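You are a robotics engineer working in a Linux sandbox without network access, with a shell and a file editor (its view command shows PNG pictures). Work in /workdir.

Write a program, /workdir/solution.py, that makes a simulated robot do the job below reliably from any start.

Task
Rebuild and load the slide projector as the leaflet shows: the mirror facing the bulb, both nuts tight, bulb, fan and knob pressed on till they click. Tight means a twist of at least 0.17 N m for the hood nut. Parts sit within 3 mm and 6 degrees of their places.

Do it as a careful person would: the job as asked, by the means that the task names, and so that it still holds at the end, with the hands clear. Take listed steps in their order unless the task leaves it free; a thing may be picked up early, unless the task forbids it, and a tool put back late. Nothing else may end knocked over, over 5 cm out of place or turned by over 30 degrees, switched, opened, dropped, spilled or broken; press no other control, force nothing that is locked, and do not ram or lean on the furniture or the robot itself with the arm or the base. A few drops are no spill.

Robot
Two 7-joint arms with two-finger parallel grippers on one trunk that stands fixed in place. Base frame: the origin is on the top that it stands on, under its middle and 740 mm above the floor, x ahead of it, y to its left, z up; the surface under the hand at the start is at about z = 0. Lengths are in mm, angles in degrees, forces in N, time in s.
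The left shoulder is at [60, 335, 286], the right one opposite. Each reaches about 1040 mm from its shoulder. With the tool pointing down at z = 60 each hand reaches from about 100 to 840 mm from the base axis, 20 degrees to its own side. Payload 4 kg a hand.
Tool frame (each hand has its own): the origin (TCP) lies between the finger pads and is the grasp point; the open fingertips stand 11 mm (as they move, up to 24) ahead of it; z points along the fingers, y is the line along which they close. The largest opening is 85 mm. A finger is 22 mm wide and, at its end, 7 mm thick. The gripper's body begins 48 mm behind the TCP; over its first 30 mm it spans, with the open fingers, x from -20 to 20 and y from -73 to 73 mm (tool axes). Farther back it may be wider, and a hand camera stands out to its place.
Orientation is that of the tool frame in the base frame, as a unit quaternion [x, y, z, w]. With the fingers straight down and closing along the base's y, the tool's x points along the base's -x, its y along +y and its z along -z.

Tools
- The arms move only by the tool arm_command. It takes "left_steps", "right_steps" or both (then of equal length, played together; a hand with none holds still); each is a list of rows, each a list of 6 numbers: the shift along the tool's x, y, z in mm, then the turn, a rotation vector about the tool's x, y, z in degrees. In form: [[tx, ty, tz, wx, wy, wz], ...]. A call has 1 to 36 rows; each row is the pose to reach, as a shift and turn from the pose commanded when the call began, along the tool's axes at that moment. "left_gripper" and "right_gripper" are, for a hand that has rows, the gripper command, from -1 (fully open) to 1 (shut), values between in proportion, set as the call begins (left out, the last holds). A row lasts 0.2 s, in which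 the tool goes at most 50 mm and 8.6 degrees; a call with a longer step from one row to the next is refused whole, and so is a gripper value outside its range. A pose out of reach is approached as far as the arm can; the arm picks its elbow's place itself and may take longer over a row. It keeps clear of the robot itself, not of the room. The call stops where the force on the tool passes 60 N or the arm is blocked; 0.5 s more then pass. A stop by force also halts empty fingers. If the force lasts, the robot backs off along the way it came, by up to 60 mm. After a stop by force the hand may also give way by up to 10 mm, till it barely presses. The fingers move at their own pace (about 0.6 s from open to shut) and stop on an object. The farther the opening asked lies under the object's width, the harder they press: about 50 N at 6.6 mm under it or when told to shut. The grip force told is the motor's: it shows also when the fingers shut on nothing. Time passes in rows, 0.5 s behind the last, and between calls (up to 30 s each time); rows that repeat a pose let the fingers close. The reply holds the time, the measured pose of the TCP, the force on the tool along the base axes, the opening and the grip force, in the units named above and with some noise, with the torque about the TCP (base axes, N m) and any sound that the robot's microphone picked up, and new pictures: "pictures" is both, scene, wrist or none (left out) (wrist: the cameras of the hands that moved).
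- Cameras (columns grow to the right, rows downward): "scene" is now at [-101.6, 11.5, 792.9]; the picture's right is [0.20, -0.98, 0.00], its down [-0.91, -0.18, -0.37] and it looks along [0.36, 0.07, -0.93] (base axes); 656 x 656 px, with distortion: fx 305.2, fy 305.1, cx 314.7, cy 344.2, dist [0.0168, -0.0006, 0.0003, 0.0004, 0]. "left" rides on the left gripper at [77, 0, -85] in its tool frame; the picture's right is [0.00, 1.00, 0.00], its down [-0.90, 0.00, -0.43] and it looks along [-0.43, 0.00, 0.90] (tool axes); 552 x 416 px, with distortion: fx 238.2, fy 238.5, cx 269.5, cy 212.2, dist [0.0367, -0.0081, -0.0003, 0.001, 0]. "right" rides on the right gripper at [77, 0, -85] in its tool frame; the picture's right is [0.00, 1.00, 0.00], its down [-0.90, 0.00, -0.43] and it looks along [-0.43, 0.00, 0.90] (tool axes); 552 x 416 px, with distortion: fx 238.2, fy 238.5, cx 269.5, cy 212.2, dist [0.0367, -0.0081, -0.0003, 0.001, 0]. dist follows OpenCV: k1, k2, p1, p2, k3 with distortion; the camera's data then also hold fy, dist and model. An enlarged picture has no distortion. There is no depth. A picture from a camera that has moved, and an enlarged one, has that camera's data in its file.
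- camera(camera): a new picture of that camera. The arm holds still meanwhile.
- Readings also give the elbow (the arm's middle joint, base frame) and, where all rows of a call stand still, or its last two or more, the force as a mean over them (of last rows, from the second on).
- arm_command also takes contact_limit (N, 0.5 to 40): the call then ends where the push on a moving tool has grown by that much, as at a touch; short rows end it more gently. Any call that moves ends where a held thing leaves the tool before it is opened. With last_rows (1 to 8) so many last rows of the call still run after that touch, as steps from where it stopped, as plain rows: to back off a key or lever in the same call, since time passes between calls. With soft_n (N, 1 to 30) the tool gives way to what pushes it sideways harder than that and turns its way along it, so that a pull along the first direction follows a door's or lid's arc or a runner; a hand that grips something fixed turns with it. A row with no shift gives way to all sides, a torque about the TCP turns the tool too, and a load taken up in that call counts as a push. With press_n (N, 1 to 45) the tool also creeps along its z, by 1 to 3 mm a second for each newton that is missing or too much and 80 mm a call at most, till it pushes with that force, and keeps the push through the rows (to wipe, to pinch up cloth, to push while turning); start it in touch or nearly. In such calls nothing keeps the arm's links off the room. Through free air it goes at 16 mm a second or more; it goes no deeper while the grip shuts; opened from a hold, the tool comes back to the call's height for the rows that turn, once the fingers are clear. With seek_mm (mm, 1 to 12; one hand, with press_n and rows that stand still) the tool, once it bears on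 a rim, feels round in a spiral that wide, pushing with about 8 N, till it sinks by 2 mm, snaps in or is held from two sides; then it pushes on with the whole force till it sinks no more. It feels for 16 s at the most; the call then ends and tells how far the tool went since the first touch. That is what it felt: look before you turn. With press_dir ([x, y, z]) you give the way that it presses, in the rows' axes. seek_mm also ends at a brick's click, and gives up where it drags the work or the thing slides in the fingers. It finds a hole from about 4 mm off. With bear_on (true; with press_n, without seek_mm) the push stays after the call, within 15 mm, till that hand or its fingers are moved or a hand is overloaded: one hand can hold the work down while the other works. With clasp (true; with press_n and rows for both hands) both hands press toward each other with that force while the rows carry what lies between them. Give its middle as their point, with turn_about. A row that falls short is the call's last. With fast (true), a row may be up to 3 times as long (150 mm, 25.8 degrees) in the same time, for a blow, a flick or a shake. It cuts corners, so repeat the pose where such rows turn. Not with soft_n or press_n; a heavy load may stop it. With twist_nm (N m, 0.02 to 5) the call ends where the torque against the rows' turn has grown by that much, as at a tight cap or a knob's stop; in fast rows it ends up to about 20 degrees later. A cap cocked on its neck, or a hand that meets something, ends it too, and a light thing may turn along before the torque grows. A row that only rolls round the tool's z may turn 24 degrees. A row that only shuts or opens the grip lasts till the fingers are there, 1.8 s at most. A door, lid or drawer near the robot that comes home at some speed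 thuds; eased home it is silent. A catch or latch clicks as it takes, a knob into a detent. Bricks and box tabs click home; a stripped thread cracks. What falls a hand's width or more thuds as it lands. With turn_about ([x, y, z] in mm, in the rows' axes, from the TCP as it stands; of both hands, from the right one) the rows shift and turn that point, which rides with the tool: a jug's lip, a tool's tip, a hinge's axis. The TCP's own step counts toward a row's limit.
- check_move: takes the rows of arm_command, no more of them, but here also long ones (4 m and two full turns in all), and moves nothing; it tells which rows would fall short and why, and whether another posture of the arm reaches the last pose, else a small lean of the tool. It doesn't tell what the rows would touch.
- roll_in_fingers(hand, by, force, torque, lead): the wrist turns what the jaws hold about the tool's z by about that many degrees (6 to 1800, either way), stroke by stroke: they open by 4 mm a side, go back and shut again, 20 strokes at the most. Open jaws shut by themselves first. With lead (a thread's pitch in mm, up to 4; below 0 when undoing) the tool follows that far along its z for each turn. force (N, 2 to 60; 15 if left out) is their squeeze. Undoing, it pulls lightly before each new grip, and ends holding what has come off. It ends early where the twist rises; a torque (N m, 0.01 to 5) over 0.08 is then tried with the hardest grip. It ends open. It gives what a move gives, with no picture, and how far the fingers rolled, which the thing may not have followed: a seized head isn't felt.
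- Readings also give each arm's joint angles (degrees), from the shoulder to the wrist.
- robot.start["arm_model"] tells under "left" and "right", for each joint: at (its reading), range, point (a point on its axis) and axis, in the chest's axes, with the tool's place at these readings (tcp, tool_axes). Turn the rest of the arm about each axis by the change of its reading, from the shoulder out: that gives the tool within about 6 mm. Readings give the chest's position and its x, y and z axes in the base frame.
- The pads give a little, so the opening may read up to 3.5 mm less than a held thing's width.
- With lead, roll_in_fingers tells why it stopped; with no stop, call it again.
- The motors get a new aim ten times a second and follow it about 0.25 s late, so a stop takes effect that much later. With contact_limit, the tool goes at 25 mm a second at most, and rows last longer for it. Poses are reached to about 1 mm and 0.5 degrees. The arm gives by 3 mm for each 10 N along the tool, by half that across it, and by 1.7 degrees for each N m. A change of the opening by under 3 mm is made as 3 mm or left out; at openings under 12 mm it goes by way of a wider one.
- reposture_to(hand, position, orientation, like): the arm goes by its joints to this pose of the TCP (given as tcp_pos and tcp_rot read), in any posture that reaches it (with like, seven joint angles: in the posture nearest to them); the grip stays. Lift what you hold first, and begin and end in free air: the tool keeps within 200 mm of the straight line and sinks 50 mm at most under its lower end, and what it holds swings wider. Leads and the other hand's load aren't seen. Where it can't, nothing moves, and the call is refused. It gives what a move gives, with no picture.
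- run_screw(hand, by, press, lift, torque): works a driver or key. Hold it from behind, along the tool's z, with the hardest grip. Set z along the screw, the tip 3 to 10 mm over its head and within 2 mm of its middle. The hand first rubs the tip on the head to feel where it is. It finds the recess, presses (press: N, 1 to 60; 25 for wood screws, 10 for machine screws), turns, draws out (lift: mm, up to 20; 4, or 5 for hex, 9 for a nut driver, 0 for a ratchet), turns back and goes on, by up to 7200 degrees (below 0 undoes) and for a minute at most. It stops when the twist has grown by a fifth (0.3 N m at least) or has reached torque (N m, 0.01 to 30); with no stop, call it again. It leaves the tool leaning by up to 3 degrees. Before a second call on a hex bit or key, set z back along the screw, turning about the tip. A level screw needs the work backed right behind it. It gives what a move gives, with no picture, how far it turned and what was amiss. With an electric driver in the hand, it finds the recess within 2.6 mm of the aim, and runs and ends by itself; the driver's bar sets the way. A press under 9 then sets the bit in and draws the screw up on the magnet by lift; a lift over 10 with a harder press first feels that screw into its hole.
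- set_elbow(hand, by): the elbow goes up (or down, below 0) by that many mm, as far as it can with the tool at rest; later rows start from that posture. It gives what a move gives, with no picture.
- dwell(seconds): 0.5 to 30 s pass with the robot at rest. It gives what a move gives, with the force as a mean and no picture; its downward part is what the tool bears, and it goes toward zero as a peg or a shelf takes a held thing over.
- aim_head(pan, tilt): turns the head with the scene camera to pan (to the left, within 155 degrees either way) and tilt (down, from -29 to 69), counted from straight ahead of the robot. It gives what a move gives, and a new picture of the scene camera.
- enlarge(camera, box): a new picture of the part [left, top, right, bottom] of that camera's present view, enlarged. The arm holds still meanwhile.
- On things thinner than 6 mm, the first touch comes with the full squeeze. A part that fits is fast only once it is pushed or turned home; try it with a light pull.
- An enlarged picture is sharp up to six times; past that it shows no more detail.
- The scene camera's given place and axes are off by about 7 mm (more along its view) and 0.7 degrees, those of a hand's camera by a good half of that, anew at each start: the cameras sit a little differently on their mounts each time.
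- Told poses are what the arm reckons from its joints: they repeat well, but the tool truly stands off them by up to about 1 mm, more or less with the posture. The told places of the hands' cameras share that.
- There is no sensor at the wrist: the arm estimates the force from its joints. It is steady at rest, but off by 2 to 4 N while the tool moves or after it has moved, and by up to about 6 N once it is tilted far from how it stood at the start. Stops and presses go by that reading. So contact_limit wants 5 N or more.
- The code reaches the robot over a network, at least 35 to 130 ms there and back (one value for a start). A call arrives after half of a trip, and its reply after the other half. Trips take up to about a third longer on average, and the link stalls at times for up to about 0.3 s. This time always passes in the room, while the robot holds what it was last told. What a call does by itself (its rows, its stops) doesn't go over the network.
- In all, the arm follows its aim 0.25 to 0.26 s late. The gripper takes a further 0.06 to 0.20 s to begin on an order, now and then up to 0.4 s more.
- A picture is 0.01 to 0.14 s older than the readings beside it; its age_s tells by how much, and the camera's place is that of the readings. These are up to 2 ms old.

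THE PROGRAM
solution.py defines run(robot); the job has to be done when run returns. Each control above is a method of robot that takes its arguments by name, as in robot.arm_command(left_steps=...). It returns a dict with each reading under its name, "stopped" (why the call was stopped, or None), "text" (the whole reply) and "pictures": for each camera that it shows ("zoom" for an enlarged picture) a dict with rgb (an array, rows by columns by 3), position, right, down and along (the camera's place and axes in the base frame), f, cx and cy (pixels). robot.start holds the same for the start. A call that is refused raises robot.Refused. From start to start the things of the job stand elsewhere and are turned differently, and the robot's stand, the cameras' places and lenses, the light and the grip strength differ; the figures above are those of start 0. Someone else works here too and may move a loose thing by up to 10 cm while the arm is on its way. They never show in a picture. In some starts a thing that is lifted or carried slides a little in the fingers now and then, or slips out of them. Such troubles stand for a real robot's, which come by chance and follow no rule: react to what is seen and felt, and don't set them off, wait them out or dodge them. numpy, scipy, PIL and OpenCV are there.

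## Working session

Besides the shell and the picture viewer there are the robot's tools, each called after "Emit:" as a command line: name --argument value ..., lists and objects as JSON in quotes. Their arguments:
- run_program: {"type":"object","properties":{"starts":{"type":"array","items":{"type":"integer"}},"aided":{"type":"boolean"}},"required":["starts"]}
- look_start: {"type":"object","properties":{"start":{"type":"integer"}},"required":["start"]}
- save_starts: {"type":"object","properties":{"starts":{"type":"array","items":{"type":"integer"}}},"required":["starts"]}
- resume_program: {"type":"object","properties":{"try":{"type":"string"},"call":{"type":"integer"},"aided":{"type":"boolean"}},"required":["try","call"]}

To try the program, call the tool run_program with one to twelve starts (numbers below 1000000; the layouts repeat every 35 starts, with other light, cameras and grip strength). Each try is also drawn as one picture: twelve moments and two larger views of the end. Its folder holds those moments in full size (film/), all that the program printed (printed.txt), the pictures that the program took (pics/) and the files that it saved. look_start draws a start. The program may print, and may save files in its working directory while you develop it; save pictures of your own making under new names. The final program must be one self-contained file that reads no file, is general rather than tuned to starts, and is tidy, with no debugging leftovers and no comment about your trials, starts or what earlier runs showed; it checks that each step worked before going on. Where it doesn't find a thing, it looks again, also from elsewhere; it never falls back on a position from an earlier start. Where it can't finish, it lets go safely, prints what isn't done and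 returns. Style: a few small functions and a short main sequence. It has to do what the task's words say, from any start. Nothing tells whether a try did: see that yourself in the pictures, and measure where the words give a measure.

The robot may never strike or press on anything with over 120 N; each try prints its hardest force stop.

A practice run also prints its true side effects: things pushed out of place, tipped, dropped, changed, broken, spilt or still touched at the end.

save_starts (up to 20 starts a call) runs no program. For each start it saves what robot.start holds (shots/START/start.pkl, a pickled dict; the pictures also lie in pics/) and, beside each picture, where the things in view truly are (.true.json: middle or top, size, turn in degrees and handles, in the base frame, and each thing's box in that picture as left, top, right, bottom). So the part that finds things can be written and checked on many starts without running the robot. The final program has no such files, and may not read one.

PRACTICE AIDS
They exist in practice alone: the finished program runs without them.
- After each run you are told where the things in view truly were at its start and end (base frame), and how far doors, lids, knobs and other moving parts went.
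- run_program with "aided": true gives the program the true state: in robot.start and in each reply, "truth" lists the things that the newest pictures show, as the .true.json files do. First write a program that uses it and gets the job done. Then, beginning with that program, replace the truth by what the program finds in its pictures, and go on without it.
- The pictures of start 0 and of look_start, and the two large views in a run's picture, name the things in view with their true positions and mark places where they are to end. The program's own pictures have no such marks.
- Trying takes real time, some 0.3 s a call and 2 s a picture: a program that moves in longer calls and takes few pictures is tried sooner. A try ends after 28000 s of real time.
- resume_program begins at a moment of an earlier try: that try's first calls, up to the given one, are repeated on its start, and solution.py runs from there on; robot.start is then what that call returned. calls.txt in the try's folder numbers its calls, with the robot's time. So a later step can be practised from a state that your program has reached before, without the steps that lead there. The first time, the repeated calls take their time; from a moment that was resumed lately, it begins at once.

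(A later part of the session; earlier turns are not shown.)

```bash
cd /workdir; cat src/d_things.py src/e_arms.py
```

```text
# ---------------------------------------------------------------- the things

STILL = [np.eye(4)]
EITHER_WAY = [np.eye(4), turn(z=180)]
ROUND = [turn(z=a) for a in range(0, 360, 15)]
ROLLS = [turn(x=a) for a in range(0, 360, 90)]
SQUARELY = [roll @ flip for roll in ROLLS for flip in EITHER_WAY]
TUMBLES = [turn(*way) for way in Rotation.from_quat(RANDOM.normal(size=(300, 4))).as_rotvec(degrees=True)]
LEANS = 0, 12, -12, 25, -25, 40, -40
WIDE, LOOSE = 13, 7


class Thing:
    """Something on the table. It lies loose or rides on a base: another thing or a hand.

    rests are the ways it lies on the table and spins the turns that leave it as good as it was.
    twins are the turns that keep its outline; its marks tell those apart. It is carried by pace mm a row.
    """

    def __init__(self, name, shape, grips=(), rests=STILL, spins=STILL, twins=STILL, marks=None, pace=20):
        self.name, self.shape, self.grips, self.rests = name, shape, grips, rests
        self.spins, self.twins, self.marks, self.pace = spins, twins, marks, pace
        self.base = self.local = None
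        self.fast, self.slots = False, []
        self.size = np.ptp(apply(rests[0], shape.corners)[:, :2], axis=0)
        self.step = np.clip(self.size.min() / 5, 4, 20)

    @property
    def pose(self):
        return self.local if self.base is None else self.base.pose @ self.local

    @property
    def middle(self):
        return apply(self.pose, self.shape.corners.mean(0))

    def put(self, pose, base=None):
        self.base, self.local = base, pose if base is None else inv(base.pose) @ pose

    def rides(self, other):
        return self is other or self.base is other or isinstance(self.base, Thing) and self.base.rides(other)


class Grip:
    """A way to hold a part: the tool's pose in the part's frame."""

    def __init__(self, tool, width, cost):
        self.tool, self.width, self.cost = tool, width, cost

    def opening(self, spare):
        return max(self.width + spare, 12.5)

    def holds(self, opening):
        return max(self.width - 4.5, 1) < opening < self.width + 2


def grips(width, across, heights, tilts=LEANS, yaws=(0,), rolls=(0,), cost=0):
    """Grips whose fingertips reach as deep as they can within across of the part's axis and between two heights."""
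    found = []
    for tilt, yaw, roll in itertools.product(tilts, yaws, rolls):
        way = down(0, tilt)[[0, 2], 2].round(3)
        x, z = np.sign(way) * ([across, np.ptp(heights) / 2] - 11 * abs(way[::-1])) + [0, np.mean(heights)]
        found.append(Grip(turn(x=roll) @ turn(z=yaw) @ shift(x, 0, z) @ down(0, tilt) @ shift(z=-fingertip(width)), width, cost))
    return found


def both_ways(*angles):
    return [*angles, *(-angle for angle in angles)]


class Seat:
    """A place for a part on a base. It goes in by depth, against the direction out, and is let go short of the end."""

    def __init__(self, base, local, depth, out=(0, 0, 1), short=0, force=12, clicks=False, screws=False):
        self.base, self.local, self.depth, self.out, self.short = base, local, depth, np.array(out), short
        self.force, self.clicks, self.screws = force, clicks, screws
        self.entered = max(depth - 5, (depth + short) / 2)

    def pose(self, gap=0):
        return (self.base.pose if self.base else np.eye(4)) @ shift(*self.out * gap) @ self.local

    @property
    def way(self):
        """The direction out, in the base frame."""
        return (self.pose(1) - self.pose())[:3, 3]

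    def gap(self, pose):
        """How far a part at pose is from being all the way in."""
        return (pose - self.pose())[:3, 3] @ self.way

    def landing(self, gap):
        """Where a part comes to rest that is let go at gap."""
        return self.pose(self.short if self.screws else gap * (gap > self.short + 2))

    def holds(self, part):
        """Whether the part is here for good."""
        return part.base is self.base and (part.fast if self.clicks or self.screws else self.gap(part.pose) < 2)


def flat_part(name, shape, face_heights, spins, marks=None):
    """A slide or an optic, to be held by its edges or its faces, or picked up where it lies flat."""
    half, size = shape.corners[:, 0].max(), np.ptp(shape.corners[:, 1])
    ways, rolls = 2 if spins is ROLLS else 1, range(0, 360, 90) if spins is EITHER_WAY else [0]
    holds = grips(size, 11, (size / 2 - 14, 40), yaws=(0, 180)[:ways], cost=half / 3)
    for cost, height in enumerate(face_heights):
        holds += grips(2 * half, 11, (height, 40), yaws=(90, -90)[:ways], cost=cost + 3 - half)
    holds += grips(size, half + 1, (1, 21), both_ways(30, 45, 60, 75, 90), (0, 180)[:ways], rolls, cost=4)
    return Thing(name, shape, holds, [shift(z=half) @ turn(y=way) for way in (90, -90)[:ways]], spins, SQUARELY, marks)


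def round_part(name, shape, holds):
    """A nut or a knob, which can be turned over by way of its side."""
    radius, _, height = shape.corners.max(0)
    holds += grips(holds[0].width, radius - .5, (.5, height - .5), [*both_ways(45, 55, 90, 125, 135), 180], cost=2)
    return Thing(name, shape, holds, [np.eye(4), shift(-height / 2, 0, radius) @ ALONG_X, shift(z=height) @ turn(y=180)], ROUND)


class Table:
    """All that is known of the things on the table."""

    def __init__(self):
        self.trunk = Thing('trunk', TRUNK)
        self.trunk.put(np.eye(4))
        self.body = body = Thing('body', BASE + FITTINGS)
        self.leaflet = Thing('leaflet', LEAFLET)
        self.fan = Thing('fan', FAN, grips(16, 11, (17, 40)) + grips(43.5, 14, (1, 23), both_ways(45, 60, 75), (0, 15, 30), cost=2),
                         STILL + [shift(z=22 * np.sin(np.radians(abs(tilt)))) @ turn(y=tilt) for tilt in (20, 40)], ROUND[::3])
        self.bulb = Thing('bulb', BULB, grips(18, 8.5, (20, 39), both_ways(45, 55, 65, 75, 90, 105, 120)) + grips(18, 11, (24, 50), LEANS[:5], cost=1)
                          + [Grip(shift(z=23) @ turn(x=roll) @ down() @ shift(z=4 - fingertip(46)), 46, 6) for roll in (90, -90)],
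                          [shift(-23, 0, 9) @ ALONG_X], ROUND, pace=12)
        self.mirror = flat_part('mirror', MIRROR, (11.5, 17), ROLLS, MIRROR_FACES)
        self.optics = [self.mirror] + [
            flat_part(name, shape, (11.5, 17), SQUARELY)
            for name, shape in (('rear condenser', CONDENSER), ('heat filter', FILTER), ('front condenser', CONDENSER))]
        self.hood = Thing('hood', HOOD, grips(24, 11, (64.5, 90), yaws=(0, 180)), twins=EITHER_WAY, marks=HOOD_HOLES)
        self.nuts = [round_part(name, NUT, grips(24.5, 11, (4, 30))) for name in ('rear nut', 'front nut')]
        self.knob = round_part('knob', KNOB, grips(28, 11, (3, 30)))
        self.lens = Thing('lens', LENS, grips(46.9, 10, (12, 34), both_ways(35, 50, 65, 78, 90, 102, 115, 130, 145)),
                          [shift(z=22.9) @ turn(y=85.3)], ROUND, pace=12)
        self.magazine = Thing('magazine', MAGAZINE, grips(57.1, 11, (17.5, 40)), spins=EITHER_WAY)
        self.slides = [flat_part(f'{colour} slide', shape, [19.5], EITHER_WAY, LANDSCAPE) for colour, shape in SLIDES.items()]
        self.racks = {Thing('slide rack', SLIDE_RACK, spins=EITHER_WAY): (self.slides, SLIDE_RACK_SLOTS, 31),
                      Thing('optics rack', OPTIC_RACK, spins=EITHER_WAY): (self.optics, OPTIC_RACK_SLOTS, 29)}
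        for rack, (plates, slots, height) in self.racks.items():
            for plate in plates:
                plate.slots = [Seat(rack, shift(x, 0, height) @ flip, 14, force=8) for x in slots for flip in EITHER_WAY[:len(plate.rests)]]
        self.loose = [body, self.leaflet, self.hood, *self.racks, self.magazine, Thing('cradle', CRADLE), Thing('stand', STAND, spins=ROUND),
                      self.fan, self.lens, self.bulb, *self.nuts, self.knob]
        self.seats = {
            self.fan: Seat(body, shift(*FAN_SHAFT, 44), 11, clicks=True),
            self.bulb: Seat(body, shift(*SOCKET, 40), 8, clicks=True),
            **{plate: Seat(body, shift(x, AXIS, 63), 20) for plate, x in zip(self.optics, OPTIC_SLOTS)},
            self.hood: Seat(body, shift(-53.5, AXIS, 40), 16),
            **{nut: Seat(body, shift(*stud, 102), 13, short=6, screws=True) for nut, stud in zip(self.nuts, STUDS)},
            self.knob: Seat(body, shift(*KNOB_SHAFT, 44), 11, clicks=True),
            self.lens: Seat(body, shift(100.2, AXIS, 65) @ ALONG_X, 44, out=(1, 0, 0), force=8),
            self.magazine: Seat(body, shift(*FRAME, 40), 8, short=5, force=8),
            **{slide: Seat(self.magazine, shift(x, 0, 29), 22) for slide, x in zip(self.slides, SLIDE_SLOTS)}}

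    def known(self, but=()):
        return [thing for thing in (self.trunk, *self.loose, *self.optics, *self.slides)
                if thing.local is not None and not any(thing.rides(other) for other in but)]

    def expect(self, pictures, but):
        """Let the pictures expect the mat and all known things but some."""
        shapes = [self.mat] + [thing.shape.moved(thing.pose) for thing in self.known(but)]
        for picture in pictures:
            picture.expect(shapes)

    def relief(self, but):
        return Relief(union(thing.shape.moved(thing.pose) for thing in self.known(but)))

    def measure_mat(self, pictures):
        ground = grid((-200, -900), (900, 900), 10)
        blue = vote(ground, pictures, lambda picture: picture.fit(['mat'])) > .35
        xs, ys = ground[blue.sum(1) > 25, 0, 0], ground[0, blue.sum(0) > 15, 1]
        self.low, self.high = np.array([xs[0], ys[0]]), np.array([xs[-1], ys[-1]]) + 10
        self.mat = union(patch(25, 25, 'mat').moved(shift(*corner + [25, 25, -1]))
                         for corner in grid(self.low - 10, self.high - 20, 50).reshape(-1, 3))

    def stops(self, part, relief):
        """Where a part can be set down on its way: in the free slots of its rack and on the roomiest spots of the mat."""
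        spots = grid(np.maximum(self.low + 80, (150, -500)), np.minimum(self.high - 80, (560, 501)), 20).reshape(-1, 3)
        room = cv2.distanceTransform(np.uint8(relief.heights[0] == 0), cv2.DIST_L2, 3)[relief.cells(spots)]
        roomy = room > norm(part.shape.corners - part.shape.corners.mean(0), axis=1).max() + 12
        rating = room.clip(0, 90) - abs(spots[:, 1]) / 10 - norm(spots - part.middle, axis=1) / 20
        spots = distinct(np.array([shift(*spot) for spot in spots])[roomy], rating[roomy], np.zeros(3), 100, 7)
        return [slot for slot in part.slots if slot.base.local is not None and relief.clearance(slot.pose()[None, :3, 3], 8) > 0] + [
            Seat(None, spot @ turn(z=yaw) @ rest, 8, force=8) for spot in spots for rest in part.rests for yaw in self.yaws(part, rest, 30)]

    def yaws(self, thing, rest, step):
        """The different ways that a thing can be turned on the table."""
        if thing is self.leaflet:
            return np.arange(-30, 31, step)
        return np.arange(0, 360 / sum(rest[2, :3] @ spin[:3, :3] @ rest[2, :3] > .9999 for spin in thing.spins), step)

    def figure(self, thing):
        """The shape that a thing shows together with what rides on it."""
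        if thing in self.racks and thing.local is None:
            plates, slots, height = self.racks[thing]
            return union([thing.shape] + [plates[0].shape.painted('any').moved(shift(x, 0, height)) for x in slots])
        return union([thing.shape] + [other.shape.moved(inv(thing.pose) @ other.pose)
                                      for other in self.known() if other is not thing and other.rides(thing)])

    def matches(self, thing, pictures, rest, spots, tumbled=False):
        """The merits and poses of the best matches for a thing that lies by rest, or tumbled, near one of these spots."""
        shape = self.figure(thing)
        middle, size, step = shape.corners.mean(0), thing.size, thing.step
        angle, spots = np.degrees(step / size.max()), spots + [0, 0, apply(rest, middle)[2]]
        votes = vote(spots, pictures, lambda picture: picture.surprise(set(shape.paints) - {'any'}, size.min()))
        spots = spots[np.argsort(-votes)[:700 if tumbled else 2500]]
        ways = [turn(z=yaw) @ at(0, rest) for yaw in self.yaws(thing, rest, 2 * angle)] + TUMBLES * tumbled
        seeds = np.repeat([ways @ shift(*-middle)], len(spots), 0)
        seeds[..., :3, 3] += spots[:, None]
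        free = np.array([1, 1, tumbled, tumbled, tumbled, 1])
        poses = list(search(shape, seeds.reshape(-1, 4, 4), pictures, free * np.repeat([step / 2, angle], 3)))
        flips = [] if thing is self.leaflet else [inv(rest) @ turn(z=180) @ rest] + [turn(x=180)] * tumbled
        poses += [at(apply(poses[0], middle), poses[0] @ flip) @ shift(*-middle) for flip in flips]
        spread = np.maximum(free * np.repeat([step, 6], 3), [0, 0, .3, .05, .05, 0])
        matches = [judge(shape, pose, pictures, spread, np.geomspace(1.3 * step, 1.5, 6)) for pose in poses]
        for _ in range(12 * tumbled):
            pose = jitter(best(matches)[1][None], middle, [2, 2, 4, 10, 10, 10])[0]
            matches.append(judge(shape, pose, pictures, spread, np.geomspace(step, 1.5, 5)))
        return matches

    def find(self, thing, pictures, fallen=False):
        """The merit and the pose of the best match for a thing that rests on the table or, if fallen, may lie anyhow."""
        self.expect(pictures, [thing])
        relief, spots = self.relief([thing]), grid(self.low, self.high, thing.step).reshape(-1, 3)
        if not fallen:
            return best(self.matches(thing, pictures, thing.rests[0], spots[relief.under(spots, 3) == 0]))
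        tops = spots + np.outer(relief.under(spots, 0), [0, 0, 1])
        matches = [match for rest in thing.rests for match in self.matches(thing, pictures, rest, tops)]
        spots = np.vstack([spots[relief.under(spots, 15) + thing.size.max() > z] + [0, 0, z] for z in np.arange(0, 130, thing.step)])
        matches += [(merit - .05, pose) for merit, pose in self.matches(thing, pictures, thing.rests[0], spots, True)]
        seats = [seat.pose(seat.short) for seat in [self.seats[thing], *thing.slots] if seat.base.local is not None]
        matches += [judge(self.figure(thing), pose, pictures, [2] * 6, (3, 2, 1.5, 1.5))
                    for pose in seats + [thing.pose] * (thing.local is not None)]
        return best((merit - relief.unrest(apply(pose, thing.shape.scatter(400)[0])) / 30, pose) for merit, pose in matches)

    def settle(self, thing, pose, pictures, trust):
        """Note a thing as found at pose: which way round it is, and whether it stands in its seat or in a slot."""
        twins, foot = pose @ thing.twins, thing.shape.corners[thing.shape.corners[:, 2] < thing.shape.corners[:, 2].min() + 1]
        rating = np.zeros(len(twins))
        if thing.marks:
            rating += likeness(thing.marks, twins, pictures, 200) + [level(thing.marks, twin, pictures)[0] for twin in twins]
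        log('marks', thing.name, rating)  #dev
        if trust and thing.local is not None:
            moved = np.array([norm(apply(twin, foot) - apply(thing.pose, foot), axis=1).mean() for twin in twins])
            rating += (moved < 8) / 5 - moved / 1000
        pose = twins[rating.argmax()]
        if thing.spins is ROUND:
            pose = pose @ turn(z=np.degrees(np.arctan2(pose[2, 1], pose[2, 0])))
        thing.put(pose)
        seats = [self.seats[thing], *thing.slots] if thing in self.seats else []
        for seat, spin in itertools.product([seat for seat in seats if seat.base.local is not None], thing.spins):
            gap = seat.gap(pose)
            if -3 < gap < seat.entered and norm(untwist(inv(seat.pose(gap) @ spin) @ pose) / [3, 3, 3, 6, 6, 12]) < 1:
                thing.put(seat.pose(gap) @ spin, seat.base)

    def confirm(self, part, pictures):
        """Whether the pictures show a part in its seat, the right way round."""
        self.expect(pictures, [part])
        merit = judge(self.figure(part), part.pose, pictures, [1, 1, 1, .5, .5, .5], (2, 1.5, 1, 1))[0]
        log('confirm', part.name, merit)  #dev
        if merit > .5 and part.marks:
            self.settle(part, part.pose, pictures, True)
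        return merit > .5 and self.seats[part].holds(part)

    def sort_plates(self, rack, pictures):
        """Tell by their colours which plate stands in which slot of a rack."""
        plates, slots, height = self.racks[rack]
        places = rack.pose @ np.array([shift(x, 0, height) for x in slots])
        self.expect(pictures, plates)
        rims = [patch(plate.shape.corners[:, 0].max() - .5, 20, plate.shape.paints[len(plate.shape.paints) // 2])
                .moved(shift(z=plate.shape.corners[:, 2].max())) for plate in plates]
        rating = [likeness(rim, places, pictures, 40) for rim in rims]
        for plate, slot in zip(plates, linear_sum_assignment(rating, maximize=True)[1]):
            plate.put(places[slot], rack)

    def take_stock(self, pictures, things):
        """Find these things on the table, the clearest first."""
        matches = {}
        for thing in things:
            matches[thing] = self.find(thing, pictures)
            if np.ptp(thing.shape.corners, axis=0).max() > 100:
                self.accept(thing, *matches.pop(thing), pictures, .6)
        while matches:
            thing = max(matches, key=lambda thing: matches[thing][0])
            if self.accept(thing, *matches.pop(thing), pictures):
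                for other, (_, pose) in matches.items():
                    if norm(pose[:3, 3] - thing.pose[:3, 3]) < 60:
                        matches[other] = self.find(other, pictures)

    def accept(self, thing, merit, pose, pictures, least=.75, trust=True):
        """Note a match if it is good enough, and tell whether it is."""
        log('match', thing.name, merit, pose)  #dev
        if merit > least:
            fresh = thing.local is None
            self.settle(thing, pose, pictures, trust)
            if fresh and thing in self.racks:
                self.sort_plates(thing, pictures)
        return merit > least


def best(matches):
    return max(matches, key=lambda match: match[0])


def level(shape, pose, pictures):
    """Fit a shape's edges from a pose that is nearly right, without tilting it. Gives the share found and the pose."""
    x, _, share = align(shape, pictures, lambda x, picture: picture.view @ pose @ twist([*x[:3], 0, 0, x[3]]), [1.5, 1.5, 1, .4], (2, 1.3, .8))
    return share, pose @ twist([*x[:3], 0, 0, x[3]])


def judge(shape, pose, pictures, spread, reaches):
    """Fit a shape's edges from pose on, by steps along the base's axes. Gives the match's merit and its pose."""
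    def stepped(x):
        return at(pose[:3, 3] + x[:3], turn(*x[3:]) @ pose)

    x, _, share = align(shape, pictures, lambda x, picture: picture.view @ stepped(x), spread, reaches)
    poses = stepped(x)[None]
    return share + likeness(shape, poses, pictures, 600, True)[0] - spill(shape, poses, pictures)[0] / 2, poses[0]


# ---------------------------------------------------------------- the arms

class Arm:
    """One arm, with its gripper and its camera."""

    def __init__(self, robot, name, side):
        self.robot, self.name, self.side, self.eye, self.mat = robot, name, side, CAMERA, None
        self.rest = at([300, 600 * side, 400], down(180 + 48 * side))
        self.clicks = 0
        self.read(robot.start)

    def read(self, reply):
        position, rotation, self.opening, self.angles = (
            np.array(reply[f'{self.name}_{key}']) for key in ('tcp_pos', 'tcp_rot', 'opening', 'joint angles'))
        self.pose, self.reply = shift(*position), reply
        self.pose[:3, :3] = Rotation.from_quat(rotation).as_matrix()
        self.clicks += any(line.startswith('heard') and ('snap' in line or 'click' in line) for line in reply['text'].splitlines())

    def call(self, control, **arguments):
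        try:
            self.read(getattr(self.robot, control)(**arguments))
        except self.robot.Refused as refusal:
            raise Trouble(f'{control} was refused: {refusal}')

    def reposture(self, pose):
        self.call('reposture_to', hand=self.name, position=pose[:3, 3].tolist(), like=joints(self.side, pose).clip(-170, 170).tolist(),
                  orientation=Rotation.from_matrix(pose[:3, :3]).as_quat().tolist())

    def rows(self, rows, opening=None, **options):
        """Play rows. Gives the reason if they were stopped."""
        if opening is not None:
            options[f'{self.name}_gripper'] = float(np.clip(1 - opening / 42.5, -1, 1))
        self.call('arm_command', **{f'{self.name}_steps': np.array(rows).tolist()}, **options)
        if 'left the tool' in str(self.reply['stopped']):
            raise Trouble('it slipped out of the fingers')
        return self.reply['stopped']

    def move(self, *poses, step=45, **options):
        """Go through poses on straight lines. Gives the reason if the arm stopped on the way."""
        path = [self.pose]
        for pose in poses:
            start, way = path[-1], untwist(inv(path[-1]) @ pose)
            count = int(max(norm(way[:3]) / step, norm(way[3:]) / 8)) + 1
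            path += [start @ twist(way * (i + 1) / count) for i in range(count)]
        for i in range(1, len(path), 35):
            rows = [untwist(inv(self.pose) @ pose) for pose in path[i:i + 35]]
            if self.rows(rows + rows[-1:], **options):
                return self.reply['stopped']
            if self.off(path[i:i + 35][-1]) > 8:
                return 'it fell short'

    def off(self, pose):
        """How far the tool is from pose, in mm or degrees."""
        return abs(untwist(inv(pose) @ self.pose)).max()

    def reach(self, *poses, **options):
        """Like move, where nothing should be in the way."""
        reason = self.move(*poses, **options)
        if reason:
            raise Trouble(f'the {self.name} arm did not get there: {reason}')

    def creep(self, *poses):
        """Like reach, slowly, among things."""
        self.reach(*poses, step=8, contact_limit=10)

    def feel(self, pose, force, step=2):
        """Go toward pose in one call, till the push has grown by force. Tells whether it did."""
        return self.move(pose, step=max(step, norm(pose[:3, 3] - self.pose[:3, 3]) / 34), contact_limit=force)

    def seek(self, way):
        """Feel round for the hole under a part that bears on a rim, and push it in along way."""
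        self.rows([np.zeros(6)] * 2, press_n=11, seek_mm=4, press_dir=(way @ self.pose[:3, :3]).tolist())

    def grip(self, opening):
        self.rows([np.zeros(6)] * 3, opening)

    def raise_elbow(self):
        sag = UPPER_ARM * np.diff(np.cos(np.radians([self.angles[1], joints(self.side, self.pose)[1]])))[0]
        if sag > 25:
            self.call('set_elbow', hand=self.name, by=float(sag - 4))

    def route(self, goal, relief, points, step):
        """Poses that take points of the hand straight up, then low over all things to goal, or as near above it as is clear."""
        def clear(T):
            return T[2, 3] + max(15 - relief.clearance(apply(T, points), 15), 0)

        ends = [at([*T[:2, 3], clear(T)], T) for T in (self.pose, goal)]
        angles = np.array([joints(self.side, T)[4:] for T in ends])
        angles[0, 2] += 360 * round((self.angles[6] - angles[0, 2]) / 360)
        x, y, z = (np.array(ends)[:, :3, 3] - shoulder(self.side)).T
        count = 3 * int(max(1.15 * norm(np.diff([x, y, z])) / step, np.ptp(angles, axis=0).max() / 7)) + 4
        angles = np.linspace(*angles.clip([-90, 12, -170], [90, 114, 170]), count)
        heading, radius, z = np.linspace(*np.c_[np.arctan2(y, x), np.hypot(x, y), z], count).T
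        sweep = np.linspace(-.5, .5, count) * min(np.ptp(heading), 2.5)
        radius = np.maximum(radius * np.cos(sweep[0]) / np.cos(sweep), np.minimum(radius, 330))
        places = np.c_[radius * np.cos(heading), radius * np.sin(heading), z] + shoulder(self.side)
        for _ in range(3):
            heights = maximum_filter1d([clear(tool_at(self.side, *pair)) for pair in zip(places, angles)], 7)
            places[:, 2] = np.minimum(np.maximum.accumulate(heights), np.maximum.accumulate(heights[::-1])[::-1])
        path = [tool_at(self.side, *pair) for pair in (*zip(places[::3], angles[::3]), (ends[1][:3, 3], angles[-1]))]
        return np.array_split([ends[0], *path], int(np.ptp(angles, axis=0).max() / 60) + 1)

    def swing(self, goal, relief, load=(), step=45, **options):
        """Follow the route to goal, piece by piece, since the elbow sinks aside as the wrist turns."""
        points = np.vstack([hand_points(int(max(self.opening, options.get('opening', 0)))), *load])
        for piece in self.route(goal, relief, points, step):
            self.raise_elbow()
            self.reach(*piece, step=step, **options)
        self.raise_elbow()

    def enlarge(self, box):
        return Picture(self.robot.enlarge(camera=self.name, box=[int(side) for side in box])['pictures']['zoom'], self)

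    def look(self, points):
        """An enlarged picture that shows these points."""
        seen = apply(inv(self.pose @ self.eye), points)
        pixels = seen[:, :2] / np.maximum(seen[:, 2:], 1) * 238 + [270, 212]
        size = np.array([552, 416])
        half = size / 2 * np.clip((np.ptp(pixels, axis=0) / size).max() + .08, .25, .8)
        middle = np.clip((pixels.min(0) + pixels.max(0)) / 2, half, size - half)
        return self.enlarge([*(middle - half), *(middle + half)])

    def strain(self, tool, opening, relief):
        """How awkward it is to lower the hand to this pose; infinite where it can't be done."""
        if abs(tool[2, 1]) > .6 or tool[2, 2] > -.35 or tool[2, 3] - abs(tool[2, 1]) * opening / 2 < 0:
            return np.inf
        own, hand = shoulder(self.side)[:2], np.linspace(*apply(tool, [[0, 0, -HAND], [0, 0, -90]])[:, :2], 10)
        links = np.r_[np.linspace(own, hand[0], 30), hand]
        room = min(norm(links - MAST, axis=1).min() - 85, norm(links - own * [1, -1], axis=1).min() - 135,
                   norm(hand - own, axis=1).min() - 120)
        if room < -25 or not 252 < norm(wrist(self.side, tool)) < 727:
            return np.inf
        points = apply(tool, hand_points(int(opening)))
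        tight = sum(relief.clearance(points, margin) < -1.5 for margin in relief.MARGINS)
        if tight == len(relief.MARGINS):
            return np.inf
        raised = shift(z=max(60, 30 - relief.clearance(points, 15))) @ tool
        spans = [norm(wrist(self.side, T)) for T in (tool, raised)]
        swivel, bend, roll = np.transpose([joints(self.side, T)[4:] for T in (tool, raised)])
        bent = (np.sin(np.radians(bend)) * np.cos(np.radians(swivel))).min()
        if max(spans) > 727 or bent < .1 or bend.max() > 114 or abs(roll).max() > 166:
            return np.inf
        lean = np.degrees(np.arccos(min(-tool[2, 2], 1)))
        return ((0, .5, 1.5, 4, 8)[tight] + lean / 40 + lean ** 2 / 900 + 12 * abs(tool[2, 1])
                + max(abs(roll[0]) - 100, 0) / 15 + abs(roll[0]) / 200 + 12 * max(.35 - bent, 0)
                + max(60 - room, 0) / 15 + max(-room, 0) / 2 + max(280 - min(spans), 0) / 30 + max(max(spans) - 680, 0) / 30)
```

```bash
cd /workdir; cat src/a_geo.py src/c_vision.py
```

```text
"""Rebuild and load the slide projector. Lengths are in mm, angles in degrees, poses 4 x 4 matrices."""
import itertools
from collections import Counter
from contextlib import suppress
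from functools import cached_property, lru_cache

import cv2
import numpy as np
from numpy.linalg import inv, norm
from scipy.ndimage import maximum_filter1d
from scipy.optimize import linear_sum_assignment
from scipy.spatial.transform import Rotation


class Trouble(Exception):
    """A step did not go as planned; things names those that may not be where they were thought to be."""

    def __init__(self, text, *things):
        super().__init__(text)
        self.things = things


# ---------------------------------------------------------------- poses

def shift(x=0, y=0, z=0):
    T = np.eye(4)
    T[:3, 3] = x, y, z
    return T


def twist(v):
    """The pose with shift v[:3] and rotation vector v[3:]."""
    T = shift(*v[:3])
    T[:3, :3] = cv2.Rodrigues(np.radians(np.array(v[3:], float)))[0]
    return T


def untwist(T):
    return np.r_[T[:3, 3], Rotation.from_matrix(T[:3, :3]).as_rotvec(degrees=True)]


def turn(x=0, y=0, z=0):
    return twist([0, 0, 0, x, y, z])


def at(point, T=np.eye(4)):
    """The orientation of T, placed at point."""
    T = T.copy()
    T[:3, 3] = point
    return T


def apply(T, points):
    return np.asarray(points) @ T[:3, :3].T + T[:3, 3]


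def down(yaw=0, tilt=0):
    """The tool pointing down, turned by yaw and leaning by tilt about its closing line."""
    return turn(z=yaw) @ turn(y=180 + tilt)


UPPER_ARM, FOREARM, HAND = 421, 314.4, 309.5


def shoulder(side):
    return np.array([60, 335 * side, 286])


def wrist(side, T):
    """The way from the shoulder to the wrist for the tool at T."""
    return T[:3, 3] - HAND * T[:3, 2] - shoulder(side)


def arm_angles(way, tip):
    """Heading, lift and bend of an arm, elbow up, that puts the point tip of its forearm at way from the shoulder."""
    out, length = np.sqrt(max(way[0] ** 2 + way[1] ** 2 - tip[1] ** 2, 1)), np.hypot(tip[0], tip[2])
    span = np.clip(np.hypot(out, way[2]), abs(UPPER_ARM - length) + 1, UPPER_ARM + length - 1)
    return np.degrees([np.arctan2(way[1], way[0]) - np.arctan2(tip[1], out),
                       np.arctan2(out, way[2]) - np.arccos((UPPER_ARM ** 2 + span ** 2 - length ** 2) / (2 * UPPER_ARM * span)),
                       np.arccos((span ** 2 - UPPER_ARM ** 2 - length ** 2) / (2 * UPPER_ARM * length)) - np.arctan2(tip[0], tip[2])])


def joints(side, T):
    """The joint angles that reach T with the elbow up."""
    heading, lift, bend = arm_angles(wrist(side, T), (0, 0, FOREARM))
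    R = turn(y=-lift - bend) @ turn(z=-heading) @ T
    a, b, c = np.degrees([np.arctan2(R[1, 2], R[0, 2]), np.arccos(np.clip(R[2, 2], -1, 1)), np.arctan2(-R[2, 1], R[2, 0])])
    return np.array([-side * heading, lift, 0, bend, side * a, b, side * c])


def tool_at(side, point, q):
    """The tool's pose at point, or as near as the arm gets, when the three joints of the wrist stand at q."""
    hand = shift(z=FOREARM) @ turn(z=side * q[0]) @ turn(y=q[1]) @ turn(z=side * q[2] + 180) @ shift(z=HAND)
    heading, lift, bend = arm_angles(point - shoulder(side), hand[:3, 3])
    return shift(*shoulder(side)) @ turn(z=heading) @ turn(y=lift) @ shift(z=UPPER_ARM) @ turn(y=np.clip(bend, 15, 143)) @ hand


# ---------------------------------------------------------------- pictures

CAMERA = shift(77, 0, -85) @ turn(y=-25.55) @ turn(z=90)
RANDOM = np.random.default_rng(0)
PAINTS = {  # mean and spread of brightness, warmth and greenness, counted from the blue mat's
    'any': (0, 99, 0, 99, 0, 99), 'mat': (-.1, .5, 0, .1, 0, .04),
    'beige': (.15, .4, .5, .06, .03, .03), 'paper': (.2, .6, .45, .08, .02, .04),
    'grey': (-.35, .35, .31, .06, -.01, .03), 'pale': (0, .3, .32, .06, 0, .03), 'black': (-1.1, .45, .35, .2, -.01, .05),
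    'white': (.3, .45, .44, .12, 0, .04), 'cream': (.5, .3, .47, .08, .03, .03), 'steel': (.25, .55, .37, .12, 0, .03),
    'wood': (-.4, .45, 1, .17, .04, .05), 'brass': (0, .8, 1.3, .55, .3, .14), 'orange': (-.5, .6, 1.8, .35, .03, .1),
    'green': (-.6, .6, .45, .25, .38, .16), 'red': (-.6, .6, 1.35, .25, -.28, .12),
    'blue': (-.5, .6, -.4, .25, -.08, .08), 'yellow': (-.2, .6, 1.7, .35, .42, .14), 'glare': (.85, .3, .45, .2, .05, .08),
    'sky': (-.1, .6, -.1, .3, 0, .08), 'hill': (-1.2, .6, .6, .3, .2, .15), 'dull': (-1.2, .45, .55, .3, 0, .06),
    'shine': (0, 99, 0, 99, 0, 99)}


def paint_numbers(paints):
    return np.array([list(PAINTS).index(paint) for paint in paints], int)


def tones(rgb):
    """Brightness, warmth and greenness of colours."""
    return np.log(rgb + 6) @ np.float32([[1 / 3, 1, -.5], [1 / 3, 0, 1], [1 / 3, -1, -.5]])


def mat_tone(pictures):
    """The tone of the mat, the bluest thing in pictures of the table."""
    seen = np.vstack([tones(picture.rgb[::8, ::8]).reshape(-1, 3) for picture in pictures])
    return np.median(seen[seen[:, 1] < np.percentile(seen[:, 1], 35)], 0)


class Picture:
    """An enlarged picture of a hand camera, with the state of the hand that carried it."""

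    def __init__(self, data, arm):
        self.arm, self.f, self.centre = arm, data['f'], np.array([data['cx'], data['cy']])
        self.rgb = cv2.GaussianBlur(data['rgb'].astype(np.float32), (0, 0), .8)
        axes = np.eye(4)
        axes[:3, :3] = Rotation.from_matrix(np.transpose([data['right'], data['down'], data['along']])).as_matrix()
        self.tool = at(arm.pose[:3, 3], axes @ inv(CAMERA))
        self.fingers = union(block(*box, 'any') for box in hand_boxes(arm.opening)[[0, 1, 2, 4, 5, 6]] + [-1, 1] * 3)
        self.expect([])

    @property
    def view(self):
        """From the base frame to the camera's."""
        return inv(self.tool @ self.arm.eye)

    @cached_property
    def fits(self):
        """How well each paint fits each pixel, from 0 to 1."""
        seen = tones(self.rgb) - self.arm.mat
        seen[..., 0] = np.maximum(seen[..., 0], -1.3)
        fits = {name: np.exp(-np.square((seen - np.float32(paint[::2])) / np.float32(paint[1::2])) @ np.float32([.3] * 3))
                for name, paint in PAINTS.items()}
        fits['brass'], fits['shine'] = np.maximum(fits['brass'], .8 * fits['glare']), 1 - fits['dull']
        return np.array(list(fits.values()), np.float16)

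    def fit(self, paints):
        return np.float32(self.fits[paint_numbers(paints)].max(0))

    def explained(self, row, column):
        return self.fits[self.paint[row, column], row, column]

    def surprise(self, paints, size):
        """How much better than what was expected these paints fit in a spot of some size round each pixel."""
        better = np.maximum(self.fit(paints) - np.take_along_axis(self.fits, self.paint[None], 0)[0], 0)
        blur = size * self.f / inv(self.view)[2, 3] / 4
        return cv2.GaussianBlur(better, (0, 0), blur) - cv2.GaussianBlur(better, (0, 0), 2.5 * blur) / 2

    def pixels(self, points):
        return points[..., :2] / np.maximum(points[..., 2:], 1) * self.f + self.centre

    def inside(self, pixels):
        height, width = self.rgb.shape[:2]
        return (pixels[..., 0] > 2) & (pixels[..., 1] > 2) & (pixels[..., 0] < width - 3) & (pixels[..., 1] < height - 3)

    def lookup(self, points):
        """The rows and columns of points in the camera's frame, and whether they are in free sight."""
        pixels = self.pixels(points)
        inside = self.inside(pixels)
        column, row = np.moveaxis((pixels * inside[..., None] + .5).astype(int), -1, 0)
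        return row, column, inside & (points[..., 2] < self.depth[row, column] + 2)

    def expect(self, shapes):
        """Draw the depth and the paint that the fingers and these shapes in the base frame should show."""
        size = np.array(self.rgb.shape[1::-1])
        self.depth, self.paint = np.full(size[::-1], 1e4, np.float32), np.zeros(size[::-1], int)
        seen = union([self.fingers.moved(self.tool), *shapes]).moved(self.view)
        corners, distance = self.pixels(seen.quads), (seen.normals * seen.quads[:, 0]).sum(1)
        low, high = np.clip(corners.min(1), 0, size).astype(int), np.clip(corners.max(1) + 2, 0, size).astype(int)
        for i in np.flatnonzero((distance < -.1) & (high > low).all(1) & (seen.quads[..., 2].min(1) > 5)):
            area = np.s_[low[i, 1]:high[i, 1], low[i, 0]:high[i, 0]]
            row, column = np.ogrid[area]
            slope = seen.normals[i] @ [[1, 0, -self.centre[0]], [0, 1, -self.centre[1]], [0, 0, self.f]]
            depth = distance[i] * self.f / np.minimum(slope[0] * column + slope[1] * row + slope[2], -1e-6)
            mask = cv2.fillConvexPoly(np.zeros(depth.shape, np.uint8), np.int32((corners[i] - low[i]) * 16), 1, shift=4)
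            mask = (mask > 0) & (depth < self.depth[area])
            self.depth[area][mask], self.paint[area][mask] = depth[mask], list(PAINTS).index(seen.paints[i])


def hidden(points, shape):
    """Which points the shape hides from a camera at the origin."""
    depth = (shape.normals * shape.quads[:, 0]).sum(1)
    quads, normals, depth = shape.quads[depth < 0], shape.normals[depth < 0], depth[depth < 0]
    behind = (1 - depth / np.minimum(points @ normals.T, -1e-9)) * norm(points, axis=1)[:, None] > .4
    for i in range(4):
        behind &= points @ np.cross(quads[:, i], quads[:, i - 3]).T <= 1e-7
    return behind.any(1)


def outline(picture, shape, T):
    """Points on the edges of shape that show when it is at T in the camera's frame, and the normals there."""
    seen = shape.moved(T)
    front = (seen.sides * seen.edges[:, :1]).sum(2) < 0
    shows = (front[:, 0] != front[:, 1]) | (front[:, 0] & shape.marked)
    edges = seen.edges[shows & (seen.edges[:, :, 2].min(1) > 20)]
    ends = picture.pixels(edges)
    run = ends[:, 1] - ends[:, 0]
    length = np.r_[0, np.cumsum(norm(run, axis=1))]
    marks = np.arange(2, length[-1], 5)
    edge = np.searchsorted(length, marks) - 1
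    share = ((marks - length[edge]) / np.diff(length)[edge])[:, None]
    points = edges[edge, 0] * (1 - share) + edges[edge, 1] * share
    keep = np.flatnonzero(picture.lookup(points)[2])
    keep = keep[~hidden(points[keep], seen)]
    run = run[edge[keep]]
    return apply(inv(T), points[keep]), run[:, ::-1] * [1, -1] / norm(run, axis=1, keepdims=True)


def nearest_edges(picture, pixels, across, reach):
    """How far across from each pixel the picture has an edge, and how clear that edge is."""
    steps = np.arange(-reach - 1.5, reach + 1.6, .5)
    line = pixels[:, None] + across[:, None] * steps[:, None]
    along = across[:, None, ::-1] * [1.5, -1.5]
    colours = sum(cv2.remap(picture.rgb, (line + k * along).astype(np.float32), None, cv2.INTER_LINEAR,
                            borderMode=cv2.BORDER_REPLICATE) for k in (-1, 0, 1)) / 3
    slope = norm(colours[:, 4:] - colours[:, :-4], axis=2)
    before, here, after = slope[:, :-2], slope[:, 1:-1], slope[:, 2:]
    merit = (here > before) * (here >= after) * np.sqrt(here) * np.exp(-(steps[3:-3] / reach) ** 2)
    best = np.arange(len(pixels)), merit.argmax(1)
    offset = steps[3:-3][best[1]] + .25 * (before - after)[best] / np.minimum((before - 2 * here + after)[best], -1e-6)
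    return offset, np.clip((here[best] - 5) / 12, 0, 1) * (merit[best] > 0)


def align(shape, pictures, place, spread, reaches):
    """Fit the edges of shape to the pictures.

    place(x, picture) is the shape's pose in the camera's frame, for parameters x that lie within about
    spread of zero. reaches are the distances in mm to look for edges, round by round. Gives x, its
    covariance and the share of the outline that was found.
    """
    x, prior = np.zeros(len(spread)), np.diag(1. / np.square(spread))
    for reach in reaches:
        rows = []
        for picture in pictures:
            points, across = outline(picture, shape, place(x, picture))
            if len(points):
                seen = apply(place(x, picture), points)
                pixels = picture.pixels(seen)
                span = np.clip(reach * picture.f / np.median(seen[:, 2]), 2, 30)
                slopes = [((picture.pixels(apply(place(x + step, picture), points)) - pixels) * across).sum(1) * 1e3
                          for step in np.eye(len(x)) * 1e-3]
                rows.append(np.c_[(*slopes, *nearest_edges(picture, pixels, across, span), [span] * len(points))])
        if not rows:
            return x, inv(prior), 0
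        rows = np.vstack(rows)
        J, (offset, clear, span), step = rows[:, :-3], rows[:, -3:].T, 0 * x
        for k in range(8):
            weight = clear / (1 + ((offset - J @ step) / (span * (.25 + .5 ** (k + 1)))) ** 2) ** 2 / 4
            certainty = J.T @ (J * weight[:, None]) + prior
            step = np.linalg.solve(certainty, J.T @ (weight * offset) - prior @ x)
        x = x + step
    return x, inv(certainty), (clear * (abs(offset - J @ step) < span / 2)).sum() / (len(clear) + 8)


def likeness(shape, poses, pictures, count, exact=False):
    """For each pose, how much better the shape there explains the pictures' colours than what was expected."""
    points, normals, paints = shape.scatter(count)
    points, normals, paints = (a[paints != 'any'] for a in (np.float32(points), np.float32(normals), paints))
    paints = paint_numbers(paints)
    gain, weight = np.zeros((2, len(poses)))
    for picture in pictures:
        T = np.float32(picture.view @ poses)
        near = np.flatnonzero(picture.inside(picture.pixels(T[:, :3, :3] @ points.mean(0) + T[:, :3, 3])) | (len(T) < 999))
        R = T[near, :3, :3].transpose(0, 2, 1)
        seen = points @ R + T[near, None, :3, 3]
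        row, column, free = picture.lookup(seen)
        if exact:
            free &= [~hidden(S, shape.moved(U)) for S, U in zip(seen, T)]
        facing = np.maximum(-(normals @ R * seen).sum(2) / np.maximum(seen[..., 2], 1), 0) * free
        better = (picture.fits[paints, row, column] - picture.explained(row, column)) * (picture.paint[row, column] > 0)
        gain[near] += (facing * better).sum(1)
        weight[near] += facing.sum(1)
    return gain / (weight + .05 * len(points) * min(len(pictures), 3))


def spill(shape, poses, pictures):
    """For each pose, how much of what lies just outside the shape's outline is not as expected."""
    compass = np.array([(np.cos(a), np.sin(a)) for a in np.arange(.1, 6.3, np.pi / 6)])
    odd, total = np.zeros((2, len(poses)))
    for picture in pictures:
        T = picture.view @ poses
        seen = shape.corners @ T[:, :3, :3].transpose(0, 2, 1) + T[:, None, :3, 3]
        rim = np.take_along_axis(seen, (picture.pixels(seen) @ compass.T).argmax(1)[..., None], 1)
        row, column, free = picture.lookup(rim + np.c_[compass * 4, [0] * len(compass)])
        odd += (free * (1 - picture.explained(row, column))).sum(1)
        total += free.sum(1)
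    return (odd + 1) / (total + 2)


def jitter(poses, middle, spread):
    """The poses, shifted and turned at random about the shape's middle along the base's axes."""
    steps = RANDOM.normal(size=(len(poses), 6)) * spread
    R = Rotation.from_rotvec(steps[:, 3:], degrees=True).as_matrix() @ poses[:, :3, :3]
    poses = poses.copy()
    poses[:, :3, 3] += steps[:, :3] + (poses[:, :3, :3] - R) @ middle
    poses[:, :3, :3] = R
    return poses


def distinct(poses, rating, middle, gap, count):
    """The best poses, leaving out near copies of better ones."""
    places, best, left = poses[:, :3, :3] @ middle + poses[:, :3, 3], [], np.argsort(-rating)
    while len(left) and len(best) < count:
        best.append(left[0])
        turned = norm(poses[left, :3, :3] - poses[left[0], :3, :3], axis=(1, 2)) > 1
        left = left[turned | (norm(places[left] - places[left[0]], axis=1) > gap)]
    return poses[best]


def search(shape, seeds, pictures, spread):
    """The likeliest few poses of shape, bred from the seeds by steps of about spread."""
    middle = shape.corners.mean(0)
    for count, keep in ((16, 15000), (80, 900)):
        if len(seeds) > keep:
            parts = np.array_split(seeds, len(seeds) // 9999 + 1)
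            seeds = seeds[np.argsort(-np.concatenate([likeness(shape, part, pictures, count) for part in parts]))[:keep]]

    def rate(poses):
        return likeness(shape, poses, pictures, 400) - spill(shape, poses, pictures) / 2

    poses = distinct(seeds, rate(seeds), middle, 4 * spread[0], 10)
    for scale in (1, 1, .6, .6, .3, .3, .15):
        brood = jitter(np.repeat(poses, 30, 0), middle, np.multiply(spread, scale))
        brood[::30] = poses
        rating = rate(brood).reshape(-1, 30)
        poses = brood[np.arange(0, len(brood), 30) + rating.argmax(1)]
    return distinct(poses, rating.max(1), middle, 2 * spread[0], 4)


def vote(points, pictures, measure):
    """What the image measure(picture) tells of each point, on the whole, in the pictures that show it."""
    total, count = np.zeros((2, *points.shape[:-1]))
    for picture in pictures:
        row, column, free = picture.lookup(apply(picture.view, points))
        total += free * measure(picture)[row, column]
        count += free
    return total / (count + 1)


def grid(low, high, step, z=0):
    x, y = np.meshgrid(np.arange(low[0], high[0], step), np.arange(low[1], high[1], step), indexing='ij')
    return np.stack([x, y, np.full(x.shape, z)], -1)
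```

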